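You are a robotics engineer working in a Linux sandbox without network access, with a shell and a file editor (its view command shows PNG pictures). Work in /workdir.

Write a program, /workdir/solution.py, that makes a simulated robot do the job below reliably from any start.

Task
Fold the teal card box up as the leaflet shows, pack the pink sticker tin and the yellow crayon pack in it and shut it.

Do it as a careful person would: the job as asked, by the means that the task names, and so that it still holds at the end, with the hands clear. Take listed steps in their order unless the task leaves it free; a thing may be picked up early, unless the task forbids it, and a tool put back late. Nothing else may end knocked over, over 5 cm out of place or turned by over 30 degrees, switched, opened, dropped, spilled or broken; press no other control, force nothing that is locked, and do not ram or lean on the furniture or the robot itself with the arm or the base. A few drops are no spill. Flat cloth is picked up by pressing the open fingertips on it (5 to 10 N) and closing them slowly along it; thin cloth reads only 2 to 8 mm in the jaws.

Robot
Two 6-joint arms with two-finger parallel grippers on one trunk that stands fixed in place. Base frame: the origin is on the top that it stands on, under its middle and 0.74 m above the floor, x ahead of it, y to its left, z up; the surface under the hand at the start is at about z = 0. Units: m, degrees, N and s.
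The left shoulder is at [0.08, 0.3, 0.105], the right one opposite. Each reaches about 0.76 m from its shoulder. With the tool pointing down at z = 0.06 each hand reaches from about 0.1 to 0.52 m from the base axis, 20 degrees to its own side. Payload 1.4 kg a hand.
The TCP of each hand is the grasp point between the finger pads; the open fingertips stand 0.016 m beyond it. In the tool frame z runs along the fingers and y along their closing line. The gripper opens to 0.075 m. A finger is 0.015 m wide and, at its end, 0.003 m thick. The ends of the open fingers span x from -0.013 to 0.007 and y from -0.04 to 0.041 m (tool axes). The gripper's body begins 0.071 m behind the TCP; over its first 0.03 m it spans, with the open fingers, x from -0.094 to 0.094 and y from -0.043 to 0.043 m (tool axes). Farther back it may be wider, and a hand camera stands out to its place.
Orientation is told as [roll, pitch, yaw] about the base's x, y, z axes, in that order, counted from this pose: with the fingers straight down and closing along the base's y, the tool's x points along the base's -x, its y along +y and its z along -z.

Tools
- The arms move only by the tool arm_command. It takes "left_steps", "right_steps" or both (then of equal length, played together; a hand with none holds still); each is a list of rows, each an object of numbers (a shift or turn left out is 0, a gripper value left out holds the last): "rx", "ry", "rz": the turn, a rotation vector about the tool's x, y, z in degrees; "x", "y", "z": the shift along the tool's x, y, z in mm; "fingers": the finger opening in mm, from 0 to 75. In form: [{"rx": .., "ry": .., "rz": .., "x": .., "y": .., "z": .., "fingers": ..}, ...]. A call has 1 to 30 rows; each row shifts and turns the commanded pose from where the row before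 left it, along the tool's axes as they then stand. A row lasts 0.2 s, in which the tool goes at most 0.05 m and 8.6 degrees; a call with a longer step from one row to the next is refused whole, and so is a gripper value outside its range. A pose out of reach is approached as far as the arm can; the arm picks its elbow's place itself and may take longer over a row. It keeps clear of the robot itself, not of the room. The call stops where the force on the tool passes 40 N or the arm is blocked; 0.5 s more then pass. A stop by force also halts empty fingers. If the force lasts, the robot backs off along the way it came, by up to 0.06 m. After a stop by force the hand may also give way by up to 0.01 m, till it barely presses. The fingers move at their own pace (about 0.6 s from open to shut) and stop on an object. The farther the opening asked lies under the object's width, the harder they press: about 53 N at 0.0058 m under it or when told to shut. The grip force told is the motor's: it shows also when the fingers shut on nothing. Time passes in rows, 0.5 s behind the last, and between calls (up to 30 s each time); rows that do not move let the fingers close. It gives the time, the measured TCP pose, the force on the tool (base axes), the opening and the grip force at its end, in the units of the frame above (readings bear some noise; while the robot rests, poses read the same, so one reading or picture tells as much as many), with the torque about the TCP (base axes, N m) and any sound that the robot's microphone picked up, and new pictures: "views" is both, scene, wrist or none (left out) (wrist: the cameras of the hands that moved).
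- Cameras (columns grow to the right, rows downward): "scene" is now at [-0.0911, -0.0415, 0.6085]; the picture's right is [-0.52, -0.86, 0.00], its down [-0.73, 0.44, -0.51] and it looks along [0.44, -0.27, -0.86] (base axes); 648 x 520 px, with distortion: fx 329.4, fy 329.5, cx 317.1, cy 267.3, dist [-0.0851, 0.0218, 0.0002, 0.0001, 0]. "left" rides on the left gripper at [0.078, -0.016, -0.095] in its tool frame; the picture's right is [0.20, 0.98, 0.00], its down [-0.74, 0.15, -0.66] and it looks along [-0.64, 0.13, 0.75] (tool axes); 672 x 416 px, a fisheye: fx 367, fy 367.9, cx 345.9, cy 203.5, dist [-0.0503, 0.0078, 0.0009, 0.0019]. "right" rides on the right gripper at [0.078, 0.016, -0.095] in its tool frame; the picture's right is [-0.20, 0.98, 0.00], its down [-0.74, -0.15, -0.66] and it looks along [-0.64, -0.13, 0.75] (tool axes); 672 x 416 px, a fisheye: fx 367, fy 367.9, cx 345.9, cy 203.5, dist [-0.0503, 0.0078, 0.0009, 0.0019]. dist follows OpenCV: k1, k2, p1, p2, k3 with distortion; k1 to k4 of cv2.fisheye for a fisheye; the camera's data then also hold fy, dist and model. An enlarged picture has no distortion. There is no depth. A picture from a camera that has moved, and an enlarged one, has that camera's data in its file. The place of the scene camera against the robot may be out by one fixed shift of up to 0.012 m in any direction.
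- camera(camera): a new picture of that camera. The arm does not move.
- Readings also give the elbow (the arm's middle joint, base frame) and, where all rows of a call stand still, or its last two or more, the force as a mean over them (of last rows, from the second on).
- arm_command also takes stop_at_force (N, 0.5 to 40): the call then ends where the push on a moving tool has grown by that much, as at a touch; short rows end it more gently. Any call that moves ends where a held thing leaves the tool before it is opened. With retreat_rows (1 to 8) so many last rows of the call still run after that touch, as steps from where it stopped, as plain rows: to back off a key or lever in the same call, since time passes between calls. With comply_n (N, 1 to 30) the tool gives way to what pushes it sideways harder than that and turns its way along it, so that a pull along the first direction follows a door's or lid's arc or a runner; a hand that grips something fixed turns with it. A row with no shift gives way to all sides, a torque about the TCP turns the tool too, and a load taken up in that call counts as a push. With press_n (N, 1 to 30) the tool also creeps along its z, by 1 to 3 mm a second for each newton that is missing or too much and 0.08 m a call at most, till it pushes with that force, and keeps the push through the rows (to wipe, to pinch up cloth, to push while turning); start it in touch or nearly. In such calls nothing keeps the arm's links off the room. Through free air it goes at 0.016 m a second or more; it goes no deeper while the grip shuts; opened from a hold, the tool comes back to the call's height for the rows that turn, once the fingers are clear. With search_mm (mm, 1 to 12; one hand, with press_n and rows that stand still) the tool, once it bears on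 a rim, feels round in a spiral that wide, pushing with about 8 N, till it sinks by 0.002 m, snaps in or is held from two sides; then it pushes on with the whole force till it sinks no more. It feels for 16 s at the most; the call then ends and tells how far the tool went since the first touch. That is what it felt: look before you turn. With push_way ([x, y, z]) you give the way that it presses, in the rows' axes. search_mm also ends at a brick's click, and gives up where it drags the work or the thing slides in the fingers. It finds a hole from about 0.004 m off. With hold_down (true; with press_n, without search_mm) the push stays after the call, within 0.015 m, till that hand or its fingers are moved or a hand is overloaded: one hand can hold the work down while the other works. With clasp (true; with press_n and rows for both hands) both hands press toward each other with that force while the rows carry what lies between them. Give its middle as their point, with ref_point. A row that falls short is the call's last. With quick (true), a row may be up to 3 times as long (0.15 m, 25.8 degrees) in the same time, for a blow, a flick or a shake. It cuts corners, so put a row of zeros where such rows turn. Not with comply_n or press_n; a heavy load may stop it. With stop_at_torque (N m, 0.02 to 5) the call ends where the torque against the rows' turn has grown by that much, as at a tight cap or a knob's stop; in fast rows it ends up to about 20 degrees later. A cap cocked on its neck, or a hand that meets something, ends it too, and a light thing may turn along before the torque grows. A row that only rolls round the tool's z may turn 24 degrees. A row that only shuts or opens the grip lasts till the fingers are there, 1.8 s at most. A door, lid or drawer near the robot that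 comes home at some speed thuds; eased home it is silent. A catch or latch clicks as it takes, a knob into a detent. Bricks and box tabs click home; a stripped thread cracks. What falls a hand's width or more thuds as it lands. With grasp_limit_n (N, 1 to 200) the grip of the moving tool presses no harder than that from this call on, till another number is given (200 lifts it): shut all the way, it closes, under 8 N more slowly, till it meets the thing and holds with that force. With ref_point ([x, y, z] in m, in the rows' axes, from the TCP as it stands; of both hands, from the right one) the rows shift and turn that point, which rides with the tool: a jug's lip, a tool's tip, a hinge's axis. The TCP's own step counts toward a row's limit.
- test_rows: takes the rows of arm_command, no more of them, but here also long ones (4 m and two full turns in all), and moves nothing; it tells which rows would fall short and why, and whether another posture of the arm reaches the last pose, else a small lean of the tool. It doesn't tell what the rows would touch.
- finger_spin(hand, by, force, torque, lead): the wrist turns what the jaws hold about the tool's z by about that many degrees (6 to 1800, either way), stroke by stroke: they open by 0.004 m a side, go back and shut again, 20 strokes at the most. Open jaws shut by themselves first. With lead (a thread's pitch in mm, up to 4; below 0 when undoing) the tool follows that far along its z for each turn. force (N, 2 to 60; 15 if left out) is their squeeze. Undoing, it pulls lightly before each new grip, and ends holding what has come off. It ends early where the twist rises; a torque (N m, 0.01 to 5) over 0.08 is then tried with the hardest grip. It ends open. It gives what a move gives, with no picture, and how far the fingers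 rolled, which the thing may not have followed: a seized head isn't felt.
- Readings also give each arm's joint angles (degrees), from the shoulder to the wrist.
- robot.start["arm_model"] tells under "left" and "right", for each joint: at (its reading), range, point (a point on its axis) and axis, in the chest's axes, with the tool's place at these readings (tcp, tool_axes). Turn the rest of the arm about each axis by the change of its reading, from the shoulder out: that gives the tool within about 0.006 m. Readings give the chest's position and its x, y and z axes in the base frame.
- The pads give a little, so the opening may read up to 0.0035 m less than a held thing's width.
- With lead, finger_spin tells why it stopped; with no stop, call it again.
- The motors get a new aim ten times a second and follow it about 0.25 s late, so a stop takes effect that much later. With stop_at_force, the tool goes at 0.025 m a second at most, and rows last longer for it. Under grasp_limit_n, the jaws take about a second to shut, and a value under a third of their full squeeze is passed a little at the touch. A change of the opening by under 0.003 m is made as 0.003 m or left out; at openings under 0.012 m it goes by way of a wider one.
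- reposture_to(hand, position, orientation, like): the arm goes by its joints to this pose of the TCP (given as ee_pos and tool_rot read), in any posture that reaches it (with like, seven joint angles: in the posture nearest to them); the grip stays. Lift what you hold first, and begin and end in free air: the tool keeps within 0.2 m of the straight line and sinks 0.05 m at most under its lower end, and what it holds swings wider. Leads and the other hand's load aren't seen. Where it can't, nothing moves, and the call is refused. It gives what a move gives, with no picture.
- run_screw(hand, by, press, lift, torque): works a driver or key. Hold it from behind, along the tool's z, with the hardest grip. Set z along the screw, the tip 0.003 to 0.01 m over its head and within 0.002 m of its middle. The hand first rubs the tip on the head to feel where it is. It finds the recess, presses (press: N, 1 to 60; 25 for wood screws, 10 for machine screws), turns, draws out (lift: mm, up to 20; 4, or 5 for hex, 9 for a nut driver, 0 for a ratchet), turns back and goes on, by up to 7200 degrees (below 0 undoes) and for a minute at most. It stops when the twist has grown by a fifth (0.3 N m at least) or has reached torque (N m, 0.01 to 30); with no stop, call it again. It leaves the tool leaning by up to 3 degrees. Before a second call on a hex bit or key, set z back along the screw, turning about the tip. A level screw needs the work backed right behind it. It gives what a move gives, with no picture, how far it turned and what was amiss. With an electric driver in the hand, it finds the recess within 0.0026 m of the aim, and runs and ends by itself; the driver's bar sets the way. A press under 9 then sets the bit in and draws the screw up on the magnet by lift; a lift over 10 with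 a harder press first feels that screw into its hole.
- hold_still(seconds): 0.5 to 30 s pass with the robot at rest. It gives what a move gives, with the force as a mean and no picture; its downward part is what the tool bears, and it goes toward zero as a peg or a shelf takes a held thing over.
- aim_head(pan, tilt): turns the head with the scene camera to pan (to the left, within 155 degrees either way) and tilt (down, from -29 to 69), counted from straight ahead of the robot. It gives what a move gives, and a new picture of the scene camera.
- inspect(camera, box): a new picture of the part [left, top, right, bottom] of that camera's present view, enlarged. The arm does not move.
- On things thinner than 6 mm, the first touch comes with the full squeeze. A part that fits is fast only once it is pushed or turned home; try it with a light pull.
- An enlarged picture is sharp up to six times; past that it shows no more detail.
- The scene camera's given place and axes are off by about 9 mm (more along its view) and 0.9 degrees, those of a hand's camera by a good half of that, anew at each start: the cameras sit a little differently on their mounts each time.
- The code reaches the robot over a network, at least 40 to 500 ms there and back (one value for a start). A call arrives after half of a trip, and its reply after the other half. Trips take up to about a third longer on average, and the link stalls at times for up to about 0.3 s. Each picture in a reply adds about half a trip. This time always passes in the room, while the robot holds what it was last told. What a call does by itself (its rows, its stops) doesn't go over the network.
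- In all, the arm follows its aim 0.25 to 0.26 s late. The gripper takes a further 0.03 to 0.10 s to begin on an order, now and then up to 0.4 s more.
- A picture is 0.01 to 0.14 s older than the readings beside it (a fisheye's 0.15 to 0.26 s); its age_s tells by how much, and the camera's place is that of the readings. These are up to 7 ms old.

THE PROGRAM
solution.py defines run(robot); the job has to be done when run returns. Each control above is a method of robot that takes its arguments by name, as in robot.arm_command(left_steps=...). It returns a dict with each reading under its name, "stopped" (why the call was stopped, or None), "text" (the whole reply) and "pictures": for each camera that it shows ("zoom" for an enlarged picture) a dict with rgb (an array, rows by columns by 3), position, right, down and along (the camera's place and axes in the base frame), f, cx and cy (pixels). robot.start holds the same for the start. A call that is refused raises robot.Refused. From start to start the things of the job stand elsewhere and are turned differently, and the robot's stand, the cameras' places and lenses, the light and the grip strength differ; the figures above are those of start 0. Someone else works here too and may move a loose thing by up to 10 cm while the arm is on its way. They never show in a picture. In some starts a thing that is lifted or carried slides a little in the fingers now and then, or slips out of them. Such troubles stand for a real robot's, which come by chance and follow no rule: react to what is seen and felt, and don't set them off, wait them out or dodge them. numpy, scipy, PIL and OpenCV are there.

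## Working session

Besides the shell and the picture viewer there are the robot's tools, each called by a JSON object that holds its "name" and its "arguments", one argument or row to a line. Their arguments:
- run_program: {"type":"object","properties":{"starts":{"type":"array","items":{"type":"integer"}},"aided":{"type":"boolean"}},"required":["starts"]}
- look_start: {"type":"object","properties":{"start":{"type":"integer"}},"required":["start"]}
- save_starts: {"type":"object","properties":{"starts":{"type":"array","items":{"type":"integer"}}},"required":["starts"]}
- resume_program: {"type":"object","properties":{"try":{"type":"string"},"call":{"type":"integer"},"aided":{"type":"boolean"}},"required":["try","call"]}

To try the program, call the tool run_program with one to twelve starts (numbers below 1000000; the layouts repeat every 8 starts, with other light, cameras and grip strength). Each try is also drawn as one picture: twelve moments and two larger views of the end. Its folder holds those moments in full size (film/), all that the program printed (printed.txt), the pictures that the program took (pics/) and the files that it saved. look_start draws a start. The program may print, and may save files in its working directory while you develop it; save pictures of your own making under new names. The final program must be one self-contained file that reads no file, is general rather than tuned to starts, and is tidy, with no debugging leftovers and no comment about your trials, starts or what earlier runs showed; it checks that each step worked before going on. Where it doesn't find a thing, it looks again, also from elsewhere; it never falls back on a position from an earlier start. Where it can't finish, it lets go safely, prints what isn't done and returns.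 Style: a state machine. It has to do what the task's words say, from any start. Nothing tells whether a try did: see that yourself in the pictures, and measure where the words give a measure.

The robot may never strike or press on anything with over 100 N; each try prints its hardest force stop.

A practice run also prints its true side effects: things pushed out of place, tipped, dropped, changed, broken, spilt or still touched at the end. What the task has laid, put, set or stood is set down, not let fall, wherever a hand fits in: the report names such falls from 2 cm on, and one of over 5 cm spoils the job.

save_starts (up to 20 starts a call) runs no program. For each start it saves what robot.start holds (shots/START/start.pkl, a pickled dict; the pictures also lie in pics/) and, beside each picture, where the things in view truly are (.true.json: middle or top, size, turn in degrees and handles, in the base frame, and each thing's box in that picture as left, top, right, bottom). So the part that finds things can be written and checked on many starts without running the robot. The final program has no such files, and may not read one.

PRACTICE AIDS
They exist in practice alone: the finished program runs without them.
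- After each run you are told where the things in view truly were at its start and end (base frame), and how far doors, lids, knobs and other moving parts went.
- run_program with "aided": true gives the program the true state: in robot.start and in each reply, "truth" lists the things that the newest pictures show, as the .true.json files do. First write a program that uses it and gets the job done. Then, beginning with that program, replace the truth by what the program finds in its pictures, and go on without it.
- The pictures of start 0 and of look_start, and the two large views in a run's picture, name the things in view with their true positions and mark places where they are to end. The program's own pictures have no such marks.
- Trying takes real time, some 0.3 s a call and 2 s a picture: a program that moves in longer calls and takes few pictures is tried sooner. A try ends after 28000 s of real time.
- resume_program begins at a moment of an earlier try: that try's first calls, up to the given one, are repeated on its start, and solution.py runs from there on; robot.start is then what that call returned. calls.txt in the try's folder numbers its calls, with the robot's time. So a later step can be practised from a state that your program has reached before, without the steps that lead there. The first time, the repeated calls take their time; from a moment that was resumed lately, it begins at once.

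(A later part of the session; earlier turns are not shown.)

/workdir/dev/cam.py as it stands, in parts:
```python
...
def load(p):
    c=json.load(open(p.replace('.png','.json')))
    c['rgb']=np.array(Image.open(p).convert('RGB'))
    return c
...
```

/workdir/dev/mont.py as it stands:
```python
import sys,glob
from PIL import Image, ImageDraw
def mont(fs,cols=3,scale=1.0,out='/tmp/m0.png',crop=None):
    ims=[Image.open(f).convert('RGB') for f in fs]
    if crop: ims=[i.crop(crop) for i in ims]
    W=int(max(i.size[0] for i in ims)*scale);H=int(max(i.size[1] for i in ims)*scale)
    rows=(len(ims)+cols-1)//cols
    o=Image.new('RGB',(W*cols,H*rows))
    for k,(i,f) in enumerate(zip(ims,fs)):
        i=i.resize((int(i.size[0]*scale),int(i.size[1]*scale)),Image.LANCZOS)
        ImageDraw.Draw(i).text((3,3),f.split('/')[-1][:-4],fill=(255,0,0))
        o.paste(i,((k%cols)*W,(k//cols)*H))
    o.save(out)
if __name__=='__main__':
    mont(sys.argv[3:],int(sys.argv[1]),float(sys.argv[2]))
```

```bash
cd /workdir && ls runs/102_start145/pics | grep png | awk -F_ '$1+0>=735 && $1+0<=900' | tr '\n' ' '; sed -n 1991,2349p solution.py
```

```text
740_zoom.png 741_scene.png 742_zoom.png 743_scene.png 745_right.png 752_right.png 759_zoom.png 760_scene.png 761_zoom.png 762_scene.png 763_scene.png 765_right.png 776_zoom.png 777_scene.png 778_zoom.png 779_scene.png 781_right.png 788_right.png 795_zoom.png 796_scene.png 797_zoom.png 798_scene.png 800_right.png 808_zoom.png 811_right.png 839_zoom.png 840_scene.png 841_zoom.png 842_zoom.png 843_zoom.png 846_right.png 854_zoom.png 857_right.png 883_zoom.png 884_scene.png 885_zoom.png 886_zoom.png 887_zoom.png 889_right.png 898_zoom.png 900_right.png class Bench:
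    """The two arms at work on the box, with what is known of it and of the things around it."""

    def __init__(self, rig):
        self.rig, self.eyes = rig, Eyes(rig)
        self.box, self.leaflet, self.table, self.items, self.packed = None, None, None, {}, {}
        self.working, self.hoped, self.wary, self.loose = None, None, [], CREASES
        self.moves, self.bound_for, self.tries, self.slack = 0, [], collections.Counter(), 0

    @property
    def around(self):
        blocks = [(self.leaflet @ SHEET @ shift(0, 40, 150), np.array([213.0, 43, 152])),
                  (self.leaflet @ shift(0, 50, 125), np.array([213.0, 50, 125])),
                  (self.table @ shift(TABLE[0] + 100), np.array([100.0, 2000, 2000])),
                  (self.table @ shift(0, TABLE[1] + 100), np.array([2000.0, 100, 2000]))]
        return Room(blocks + [(place @ shift(z=ITEMS[name][2] / 2), ITEMS[name] / 2) for name, place in self.items.items()],
                    self.rig.offsets, barred=self.rig.barred, slack=self.slack)

    def room(self):
        return self.around.including(self.box.blocks())

    def survey(self):
        """Find the blank, the leaflet and the table, which stands in a corner of the room, before an arm moves."""
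        views = [self.eyes.scene(pan) for pan in (None, 70, -40, 0)]
        for view in views:
            fit = find_blank(view)
            if fit.share > 0.75 and fit.count > 120:
                error = inverse(view.pose) @ fit.pose
                break
        else:
            raise Hitch("the blank is not in view")
        for view in views:
            view.pose = view.pose @ error
        self.box, self.leaflet = fit.box, next((place for view in views if (place := find_leaflet(view, fit.box)) is not None), None)
        if self.leaflet is None:
            raise Hitch("the leaflet is not in view")
        self.table = find_table(views, self.box, self.leaflet)
        for name, view in itertools.product(ITEMS, views):
            if (seen := find_item(view, name, self.table)) and seen[1] < 2 * CLEARLY:
                self.items[name] = seen[0]

    def parking(self, arm, sights, coming=()):
        """A folded posture near the arm's present one that leaves the head its view of the sights, and the other arm its room."""
        options, eye, room = parkings(arm.hand), self.eyes.whole.pose[:3, 3], self.room()
        aside = np.linalg.norm(cross(balls(arm.hand, options, WIDE)[:, :, None] - eye, unit(sights - eye)), axis=-1)
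        hidden = (aside < BALL_RADII[:, None] + 8).any(1).mean(1)
        covers = room.covers(arm.hand, options, WIDE)
        clear = [room.including(self.wary).clearance(arm.hand, options, WIDE), 4 * arms_apart(covers, arm.other().cover(room)),
                 *(arms_apart(covers, cover) for cover in coming)]
        return options[(150 * hidden + 0.1 * np.abs(options - arm.joints())[:, :3].max(1) + 0.3 * np.maximum(20 - PARKINGS[:, 0], 0)
                        - 2 * np.minimum(np.min(clear, 0), 35)).argmin()]

    def make_way(self, arm, poses):
        """Turn the other arm away if it is near where this one is going."""
        other, room = arm.other(), self.room()
        covers = room.covers(arm.hand, joints_for(arm.hand, poses), WIDE)
        if arms_apart(covers, other.cover(room)).min() < 20:
            other.travel(self.parking(other, 1000 * UP[None], covers), room)

    def park(self, *arms, sights=None):
        """Take the arms out of the head's view of the box, above all of its raised parts."""
        if sights is None:
            wanted = np.isin(RIM_PANEL, [NAMES.index(name) for name in raised(self.box)])
            points = on_panels(panel_frames(self.box), RIM_PANEL, np.c_[RIM_POINT, 0 * RIM_PANEL])
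            sights = np.vstack([points[::12], points[wanted][::4]])
        self.eyes.forget()
        for arm in arms or sorted(self.rig.arms.values(), key=lambda arm: arm is self.working):
            arm.travel(self.parking(arm, sights), self.room(), wary=self.wary)

    def lookouts(self, arm, spots, count, room_needed):
        """Joint angles, unlike each other, from which the hand's camera looks at one of these spots."""
        poses = np.array([shift(*spot) @ spin("z", turn) @ spin("x", lean) @ spin("y", tilt) @ shift(-100, 0, 125) @ DOWN
                          for spot in spots for turn in range(0, 360, 20) for lean in (-18, 0, 18) for tilt in (-10, 12, 30)])
        joints, room = joints_for(arm.hand, poses), self.room().including([], arm.other().cover(self.around))
        joints = joints[(room.joint_room(arm.hand, joints) > 5) & (np.abs(joints[:, 0]) < 112)]
        clear = room.clearance(arm.hand, joints, WIDE) if len(joints) else np.zeros(0)
        joints, chosen = joints[clear > room_needed], []
        while len(chosen) < min(count, len(joints)):
            away = [np.linalg.norm((joints - taken) * [1, 1, 1, 1, 1, 0.4], axis=-1) for taken in chosen]
            chosen.append(joints[np.min(away, 0).argmax() if away else np.linalg.norm(joints - np.median(joints, 0), axis=-1).argmin()])
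        return chosen

    def calibrate(self):
        """Show the flat blank to all three cameras, and so find their mounts' errors and those of the arms' readings."""
        self.park()
        self.eyes.scene(0)
        rough, view = self.box.place, self.eyes.close_up(self.corners())
        fit, shots = max((Fit(view, seed, 30, (1.0, 12)) for seed in places_near(view, self.box)), key=Fit.merit), []
        if fit.share < 0.75:
            raise Hitch("the blank is not where it was seen")
        self.box, head_pose, put_right = fit.box, fit.pose, HOME
        for hand, arm in self.rig.arms.items():
            views = []
            for joints in self.lookouts(arm, carry(self.box.place, [(0, v, 0) for v in (-60, 50, 160)]), 5, 40):
                arm.travel(joints, self.room(), WIDE)
                views.append(self.eyes.wrist(arm))
                fit = max((Fit(views[-1], self.box.changed(shift(dx, dy) @ put_right @ self.box.place), camera=(2.5, 20), reaches=FAR)
                           for dx in (-25, 0, 25) for dy in (-25, 0, 25)), key=Fit.merit)
                if fit.count > 60 and fit.share > 0.75:
                    shots.append((hand, arm.joints() - arm.offsets, self.box.place @ inverse(fit.box.place) @ fit.pose))
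                    put_right = self.eyes.solve(shots)
            if sum(shot[0] == hand for shot in shots) < 3:
                raise Hitch(f"the {hand} hand's camera does not see the blank")
            self.eyes.set_mount(hand, views)
            self.park(arm)
        put_right = self.eyes.solve(shots)
        self.eyes.head_error = self.eyes.head_error @ inverse(view.pose) @ put_right @ head_pose
        self.box = self.box.changed(put_right @ self.box.place)
        self.leaflet, self.table = (self.box.place @ inverse(rough) @ place for place in (self.leaflet, self.table))
        leaflet = find_leaflet(self.eyes.scene(), self.box)
        self.eyes.leaflet = self.leaflet = self.leaflet if leaflet is None else leaflet
        if Rim(self.eyes.close_up(self.corners()), self.box).share(within=4)[1] < LIKELY:
            raise Hitch("the blank has been moved meanwhile")

    def views_of(self, spot, count):
        """Pictures by the hands' cameras, the nearer hand's first, of a spot that the head can't see well."""
        for arm in sorted(self.rig.arms.values(), key=lambda arm: np.linalg.norm(spot - FOOT[arm.hand])):
            for joints in self.lookouts(arm, [spot], count, 20):
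                arm.travel(joints, self.room(), WIDE)
                yield self.eyes.wrist(arm)
            self.park(arm)

    def locate(self, name):
        """Find where a thing lies now: with the head, then from close by wherever it was glimpsed or last seen, then all over."""
        def spots():
            yield from (place[:3, 3] for place in glimpses[:1] + known)
            yield from carry(self.table, [(u, v, 0) for u in (-190, 30) for v in range(-500, 501, 250)])

        def shown_by(view):
            seen = find_item(view, name, self.table)
            if seen:
                glimpses.insert(0, seen[0])
            return seen and seen[1] < CLEARLY

        glimpses, known = [], [self.items[name]] if name in self.items else []
        found = shown_by(self.eyes.scene())
        for spot in () if found else spots():
            if min(np.linalg.norm(spot - foot) for foot in FOOT.values()) < 750 and (found := any(map(shown_by, self.views_of(spot, 2)))):
                break
        self.park()
        if not found:
            raise Hitch(f"the {name} is not in view")
        self.items[name] = glimpses[0]
        return glimpses[0]

    def locate_items(self):
        for name in ITEMS:
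            if name not in self.packed:
                self.locate(name)

    def corners(self, box=None):
        return np.vstack(list((box or self.box).corners().values()))

    def register(self, arm, needed=True):
        """Check the box by the hand's camera, which shows more than the head's."""
        seen = self.eyes.register(arm, self.box, self.loose, needed)
        if any(abs(seen.folds[name] - self.box.folds[name]) > 12 for name in CREASES):
            self.box, self.hoped = seen, None
            raise Hitch("a panel stands otherwise than it seemed")

    def sighting(self, guesses, moved):
        """The best fit to the head's view that one of these guesses leads to."""
        self.box = guesses[0]
        with contextlib.suppress(NoWay):
            self.park()
        view = self.eyes.close_up(np.vstack([self.corners(guess) for guess in guesses]))
        place = max((Fit(view, guess, 15) for guess in guesses), key=Fit.merit).box.place
        return max((follow(view, guess.changed(place), moved, self.loose, 15) for guess in guesses[:1 + bool(moved)]), key=Fit.merit)

    def look(self):
        """Find the box's place and folds anew, whether the last stroke has worked or not; search if it is not as guessed."""
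        def searches():
            yield self.eyes.scene(), places_near
            if fit.share < LIKELY:
                yield self.eyes.scene(), places_anywhere
            if fit.share < LIKELY:
                yield from zip(self.views_of(guesses[0].place[:3, 3], 2), itertools.repeat(places_near))

        guesses = [self.box] if self.hoped is None else [self.hoped, self.box]
        moved = [name for name in CREASES if guesses[0].folds[name] != self.box.folds[name]]
        shapes = [{name: guess.folds[name] for name in moved} for guess in guesses] + LID_SWING * (self.loose != CREASES)
        try:
            fit = self.sighting(guesses, moved)
            for view, places in searches() if fit.share < SURE else ():
                found = seek_box(view, guesses[0] if fit.share < LIKELY else fit.box, shapes, places)
                fit = max(fit, self.sighting([found], moved), key=Fit.merit)
                if fit.share >= SURE:
                    break
        finally:
            self.box = guesses[-1]
        if fit.share < LIKELY:
            raise Hitch("the box is not made out")
        self.box, self.hoped, self.wary = fit.box, None, []

    def perform(self, stroke, hoped):
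        """Do a stroke where the box lies, then look at the result; hoped: the box as it should be then."""
        _, hand, way, holds = stroke.best(self.box.place, self.around, WORKABLE)
        if hand is None:
            self.slack = min(self.slack + 5, MOST_SLACK)
            raise Hitch("no hand can reach")
        arm = self.rig.arms[hand]
        self.make_way(arm, stroke.key_poses(self.box.place)[way])
        self.working, self.hoped = arm, hoped
        swing = LID_SWING if hoped.folds["lid"] != self.box.folds["lid"] else [{}]
        self.wary = [block for folds in swing for block in self.box.changed(hoped.place, folds).blocks()]
        stroke.do(self, arm, stroke.settings[way], holds)
        if holds:
            stroke.holds[-1].leave(arm.other())
        self.look()

    def let_go(self):
        """Set down what is carried, ease each hand off, open it and draw it back; the helping one holds on till last."""
        arms = sorted((arm for arm in self.rig.arms.values() if arm.engaged or arm.loaded), key=lambda arm: arm is not self.working)
        for arm in arms:
            for _ in range(4):
                if arm.loaded and arm.gap() > 30 and arm.pose()[2, 3] > 20:
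                    with contextlib.suppress(Hitch):
                        arm.stay(20, press_n=3)
            with contextlib.suppress(Hitch):
                arm.move([arm.pose()])
            with contextlib.suppress(Hitch):
                arm.stay(3, None if arm.gap() < 1 else min(arm.gap() + 25, WIDE), grasp_limit_n=200)
            with contextlib.suppress(Hitch):
                arm.back_off(np.clip(125 - arm.pose()[2, 3], 45, 80))
            arm.loaded = False
        for arm in arms * 2:
            if arm.pose()[2, 3] < 110:
                with contextlib.suppress(Hitch):
                    arm.rise(125 - arm.pose()[2, 3])

    def room_for_box(self, places, box):
        """At each of these places, the card's least distances from each thing around it, the robot's posts and the table's edges."""
        def distances(points):
            posts = np.linalg.norm(points[:, None, :2] - POSTS[:, :2], axis=-1) - POSTS[:, 2] + 100 * (points[:, 2:] < 10)
            return np.r_[around.distances(points).min(0), posts.min(0), on_table(self.table, points).min() + 40]

        card = np.vstack([np.linspace(a, b, int(np.linalg.norm(b - a) / 30) + 2)[1:]
                          for corners in box.changed(HOME).corners().values() for a, b in zip(corners, np.roll(corners, 1, 0))])
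        card, around = card[np.unique(np.round(card / 15), axis=0, return_index=True)[1]], self.around
        return np.array([distances(carry(place, card)) for place in places])

    def is_free(self, start, goal):
        """Whether the box has its room on the way between two places, or at least what it has at the way's ends."""
        room = self.room_for_box(glide(start, goal, 12), self.box)
        return (room >= np.minimum(BOX_ROOM, room[[0, -1]].min(0) - 1)).all()

    def mover(self, start, goal):
        """The stroke that takes the box straight from one place to another, if that can be done."""
        if not self.is_free(start, goal):
            return None
        box = self.box.changed(start)
        stroke = Carry(box, goal) if box.standing() else Drag(box, goal)
        return stroke if stroke.best(start, self.around, 0.0)[1] else None

    def better_place(self, strokes, folds):
        """The best score to be had for these strokes, which make these folds, and the box's move to or toward the place for it, if any."""
        def score(place, least):
            result = np.inf
            for stroke in strokes:
                result = min(result, stroke.best(place, self.around, least)[0])
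                if result <= least:
                    break
            return result

        def cramp(places):
            room = np.min([self.room_for_box(places, box) for box in (self.box, self.box.changed(folds=folds))], (0, 2))
            return np.interp(room, [-50, 3, BOX_ROOM], [110, 7, 0])

        @functools.cache
        def leg_to(index):
            return self.mover(start, goals[index])

        start = self.box.place
        reach, move = score(start, WORKABLE), None
        best = max(reach - cramp([start])[0], WORKABLE - 10)
        if best >= GOOD_ENOUGH - 4 * self.moves and reach > WORKABLE:
            return best, None
        (x, y, yaw), turns = unplanar(start), np.arange(-90, 91, 10) if self.box.standing() else np.zeros(1)
        grid = np.array(list(itertools.product(range(150, 451, 20), range(-390, 391, 30), yaw + turns)))
        grid = np.vstack([grid + CHANCE.uniform(-1, 1, 3) * [10, 15, 5 * turns.any()], *self.bound_for])
        goals = [planar(*spot) for spot in grid]
        cramps = cramp(goals)
        costs = cramps + [2 + effort(u - x, v - y, turn - yaw) + 0.02 * max(math.hypot(u - 260, v) - 120, 0) for u, v, turn in grid]
        order = [index for index in np.argsort(costs) if cramps[index] < 7]
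        stopovers = CHANCE.permutation([index for index in order if cramps[index] < 2][:200])[:40]
        for index in order:
            cost, goal = costs[index], goals[index]
            if best + cost > 17:
                break
            value = min(score(goal, max(best + cost, -6)), 17.0)
            if value > max(best + cost, -6):
                detours = (leg_to(via) for via in stopovers if best < -4 and leg_to(via) and self.mover(goals[via], goal))
                if stroke := leg_to(index) or next(detours, None):
                    best, move, self.bound_for = value - cost, stroke, [] if leg_to(index) else [grid[index]]
        return (best, move) if move or len(strokes) == 1 else self.better_place(strokes[-1:], folds)

    def better_spot(self, name, aside, zone):
        """A stroke that slides a thing to where a hand can take it, that far aside from the middle and out of the zone; or None."""
        def drawback(way):
            poses = np.array([shift(*way + height * UP) @ lying @ grip for height in (20, 70) for _, grip in grips_across()[:6]])
            clear = max(rooms[hand].clearance(hand, joints_for(hand, poses), WIDE, True).reshape(2, -1).min(0).max() for hand in HANDS)
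            remote = min(abs(np.linalg.norm(lying[:3, 3] + way - foot) - 300) for foot in FOOT.values()) * (clear < 7)
            return (0.05 * max(aside - abs(lying[1, 3] + way[1]), 0) + min(2 * max(22 - clear, 0), 30) + 0.05 * remote + 0.005 * np.linalg.norm(way)
                    + 3 * max(32 - zone.distance(outline + way).min(), 0) + 0.5 * max(25 - from_feet(outline + way).mean(), 0))

        lying, room = self.items[name], self.room()
        room = Room([block for block in room.blocks if np.abs(block[0] - lying)[:2, 3].max() > 1], self.rig.offsets)
        obstacles, rooms = room.including(self.box.blocks(flat_too=True)), {hand: room.including([], idle_cover(room, hand)) for hand in HANDS}
        outline = carry(lying, ITEMS[name] * [(u, v, 0) for u in np.linspace(-0.5, 0.5, 5) for v in (-0.5, 0, 0.5)])
        least, brink = WORKABLE + 1 if from_feet(lying[:3, 3]) < 25 else 0.0, min(on_table(self.table, outline).min() - 4, 25)
        need, now = np.minimum(obstacles.distances(outline).min(0) - 2, 12), drawback(np.zeros(3))
        ways = [np.array([dx, dy, 0.0]) for dx in range(-240, 301, 30) for dy in range(-300, 301, 30) if (dx or dy) and now > 2]
        ways = [way for way in ways if on_table(self.table, outline + way).min() > brink and obstacles.distance(outline + way).min() > 30
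                and (obstacles.distances(outline + np.linspace(0 * way, way, 16)[:, None]).min((0, 1)) >= need).all()]
        for cost, index in sorted((drawback(way), index) for index, way in enumerate(ways)):
            if cost < now - 1.5 and (stroke := Slide(self.box, name, lying, ways[index])).best(self.box.place, self.around, least)[1]:
                return stroke
        return None

    def rearrange(self, name, aside=0, zone=Room([], None)):
        """Slide a thing to a better spot if it needs one, or lies in the zone; tells whether it did."""
        stroke = self.better_spot(name, aside, zone) if self.tries[Slide, name] < MOST_TRIES else None
        if stroke:
            stroke.vary(self.tries[Slide, name] // 2)
            self.tries[Slide, name] += 1
            self.perform(stroke, self.box)
        return bool(stroke)

    def clear_way(self, strokes, folds, least):
        """Slide a thing out of the box's way to a place where the strokes score more than least; tells whether it did."""
        items, bound_for, self.items = self.items, self.bound_for, {}
        score, move = self.better_place(strokes, folds)
        self.items = items
        if move is None or score < least:
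            self.bound_for = bound_for
            return False
        self.locate_items()
        stops = [self.box.place, move.goal, *(planar(*spot) for spot in self.bound_for)]
        zone = Room([block for a, b in zip(stops, stops[1:]) for place in glide(a, b, 5) for block in self.box.changed(place).blocks(flat_too=True)], None)
        return any(self.rearrange(name, zone=zone) for name in sorted(items, key=lambda name: zone.distance(items[name][:3, 3])))

    def work(self, stroke, folds, then=()):
        """Do the stroke, which is to leave these folds; but move the box instead if it, or those after it, need that."""
        key = type(stroke), stroke.name
        stroke.vary(self.tries[key])
        score, move = self.better_place([*then, stroke], folds) if self.moves < MOST_MOVES else (WORKABLE, None)
        if score < -3 and self.items and self.clear_way([*then, stroke], folds, score + 5):
            return
        self.moves = self.moves + 1 if move else 0
        if move:
            move.vary(self.moves - 1)
            self.perform(move, self.box.changed(move.goal))
        elif self.tries[key] < MOST_TRIES:
            self.tries[key] += 1
            self.perform(stroke, self.box.changed(folds=folds))
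            self.rig.barred, self.slack = [], 0
        else:
            raise Stuck(f"the {stroke.name} has withstood {MOST_TRIES} tries")
```

```bash
cd /workdir && P=runs/102_start145/pics; python3 dev/mont.py 3 0.8 $P/808_zoom.png $P/811_right.png $P/839_zoom.png $P/840_scene.png $P/843_zoom.png $P/846_right.png; grep -n "def register" -A22 solution.py | sed -n 1,30p; python3 - <<'EOF'
import json
for n in ('808_zoom','811_right','846_right'):
    print(n, json.load(open(f'/workdir/runs/102_start145/pics/{n}.json')))
EOF
```

```text
1114:    def register(self, arm, box, loose, needed):
1115-        """Set the arm's offsets to those that hold just here, by how its camera sees the box; gives the box as seen."""
1116-        view = self.wrist(arm)
1117-        fit = Fit(view, box, camera=(0.8, 6), folds={name: 1.5 for name in raised(box) if name in loose}, reaches=FAR[1:])
1118-        if fit.count >= 30 and fit.share < 0.75:
1119-            closer = follow(view, box, (), loose, camera=(0.8, 6), reaches=FAR[1:])
1120-            fit = closer if closer.share > 0.85 and closer.merit() > fit.merit() + 15 else fit
1121-        true = fit.pose @ inverse(self.mounts[arm.hand])
1122-        error = true[:3, 3] - arm.pose()[:3, 3]
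1123-        if fit.count < 30 and not needed:
1124-            return box
1125-        if fit.count < 30 or fit.share < 0.62 or np.linalg.norm(error) > 22:
1126-            raise Hitch("the box is not where it was seen")
1127-        arm.offsets += joints_for(arm.hand, true) - arm.joints()
1128-        return fit.box
1129-
1130-
1131-# ---------------------------------------------------------------- choosing how to do a stroke
1132-
1133-GOOD_ENOUGH, WORKABLE = 6.0, -12.0
1134-FLIPS = (1, -1)
1135-BEHIND_TIPS = [i for i in range(HAND_COUNT) if i >= FINGER_COUNT or i % len(FINGER_BALLS) > 1]
1136-PARKINGS = np.array([[turn, *fold, 0, 0] for turn in range(-40, 91, 10) for fold in ((-10, 95, 80), (-35, 112, 82))], float)
--
2144:    def register(self, arm, needed=True):
2145-        """Check the box by the hand's camera, which shows more than the head's."""
2146-        seen = self.eyes.register(arm, self.box, self.loose, needed)
2147-        if any(abs(seen.folds[name] - self.box.folds[name]) > 12 for name in CREASES):
2148-            self.box, self.hoped = seen, None
2149-            raise Hitch("a panel stands otherwise than it seemed")
808_zoom {'position': [-0.084, -0.0001, 0.6044], 'right': [-0.0025, -1.0, 0.0], 'down': [-0.8829, 0.0022, -0.4696], 'along': [0.4696, -0.0012, -0.8829], 'f': 997.1, 'cx': 282.8, 'cy': 411.8, 'age_s': 0.03}
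811_right {'position': [0.2684, -0.2211, 0.2045], 'right': [0.0015, 0.9261, 0.3771], 'down': [0.8273, -0.213, 0.5197], 'along': [0.5617, 0.3112, -0.7666], 'f': 367.0, 'cx': 345.9, 'cy': 203.5, 'fy': 367.9, 'dist': [-0.0503, 0.0078, 0.0009, 0.0019], 'model': 'fisheye', 'age_s': 0.179}
846_right {'position': [0.2916, -0.1082, 0.1678], 'right': [-0.988, 0.1343, 0.077], 'down': [0.1428, 0.5971, 0.7894], 'along': [0.06, 0.7909, -0.6091], 'f': 367.0, 'cx': 345.9, 'cy': 203.5, 'fy': 367.9, 'dist': [-0.0503, 0.0078, 0.0009, 0.0019], 'model': 'fisheye', 'age_s': 0.201}
```

View /tmp/m0.png

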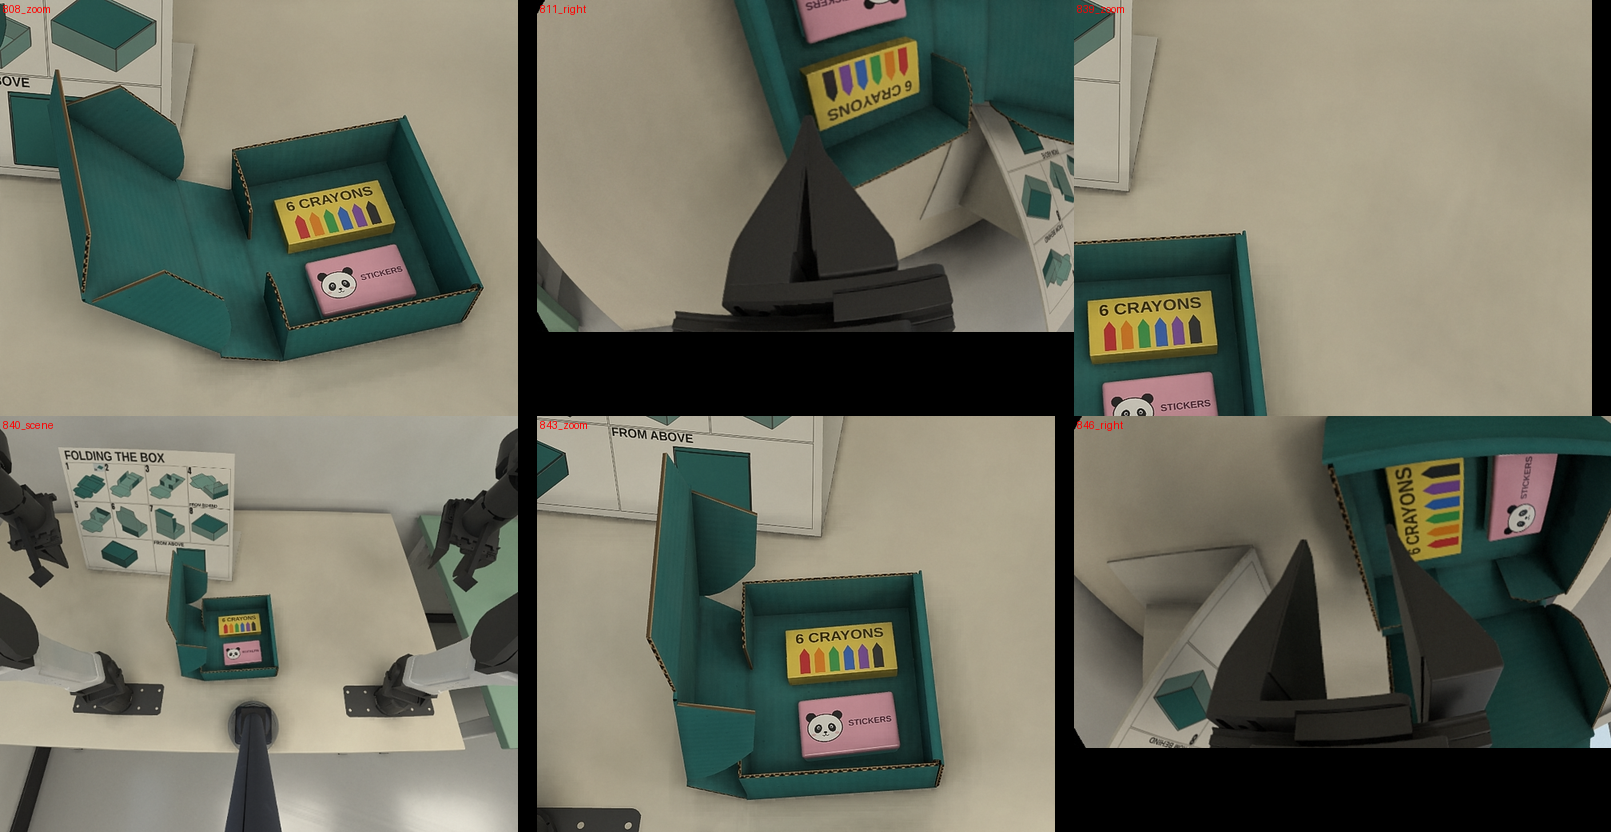

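```bash
cd /workdir && cmp solution.py runs/102_start147/solution.py && echo "identical to the file that was run" && python3 -m py_compile solution.py && sed -n 1,24p solution.py && grep -nE "open\(|pickle|truth|np\.(load|save)|imwrite|imread|TODO|debug|trial|start [0-9]" solution.py; for s in $(seq 136 147); do echo "$s: $(tail -1 runs/102_start$s/printed.txt)"; done
```

```text
identical to the file that was run
"""Fold the teal card box as its leaflet shows, pack the sticker tin and the crayon pack in it, and shut it.

The job is a state machine (class Job). Each state does one stroke on the box, fits a model of the box with all its
creases to a new picture, and names the next state by what it has seen; so a stroke that has not worked is done again,
in another way. Any hitch leads to the state "recover", which lets go and looks anew.
"""
import collections
import contextlib
import functools
import itertools
import math
import re

import cv2
import numpy as np
from scipy import optimize
from scipy.spatial import ConvexHull, cKDTree
from scipy.spatial.transform import Rotation

HANDS = ("left", "right")
OTHER = {"left": "right", "right": "left"}
CHANCE = np.random.default_rng(0)


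794:        def errors(trial):
795:            box, pose = model(trial)
899:    def merit(trial):
900:        rim = Rim(view, trial, among=family(name))
903:        unforeseen = abs(sum(trial.folds.values()) - sum(box.folds.values()))
907:    trials = (box.changed(folds=shape) for shape in shapes)
908:    return max([box] + [trial for trial in trials if sum(trial.folds[hinge] for hinge in HINGES) < 186], key=merit)
1089:            values = least_squares(lambda trial: errors(trial) / softness, values, softness * np.array([0.4, 0.4, 0.4, 6, 6, 6]))
1104:            values = least_squares(lambda trial: errors(trial) / softness, values, [15, 15, 1.5] + [2.0] * 12)
136: The box is folded, packed and shut.
137: The box is folded, packed and shut.
138: The box is folded, packed and shut.
139: The box is folded, packed and shut.
140: The box is folded, packed and shut.
141: The box is folded, packed and shut.
142: The box is folded, packed and shut.
143: The box is folded, packed and shut.
144: The box is folded, packed and shut.
145: Not done: shut
146: The box is folded, packed and shut.
147: The box is folded, packed and shut.
```

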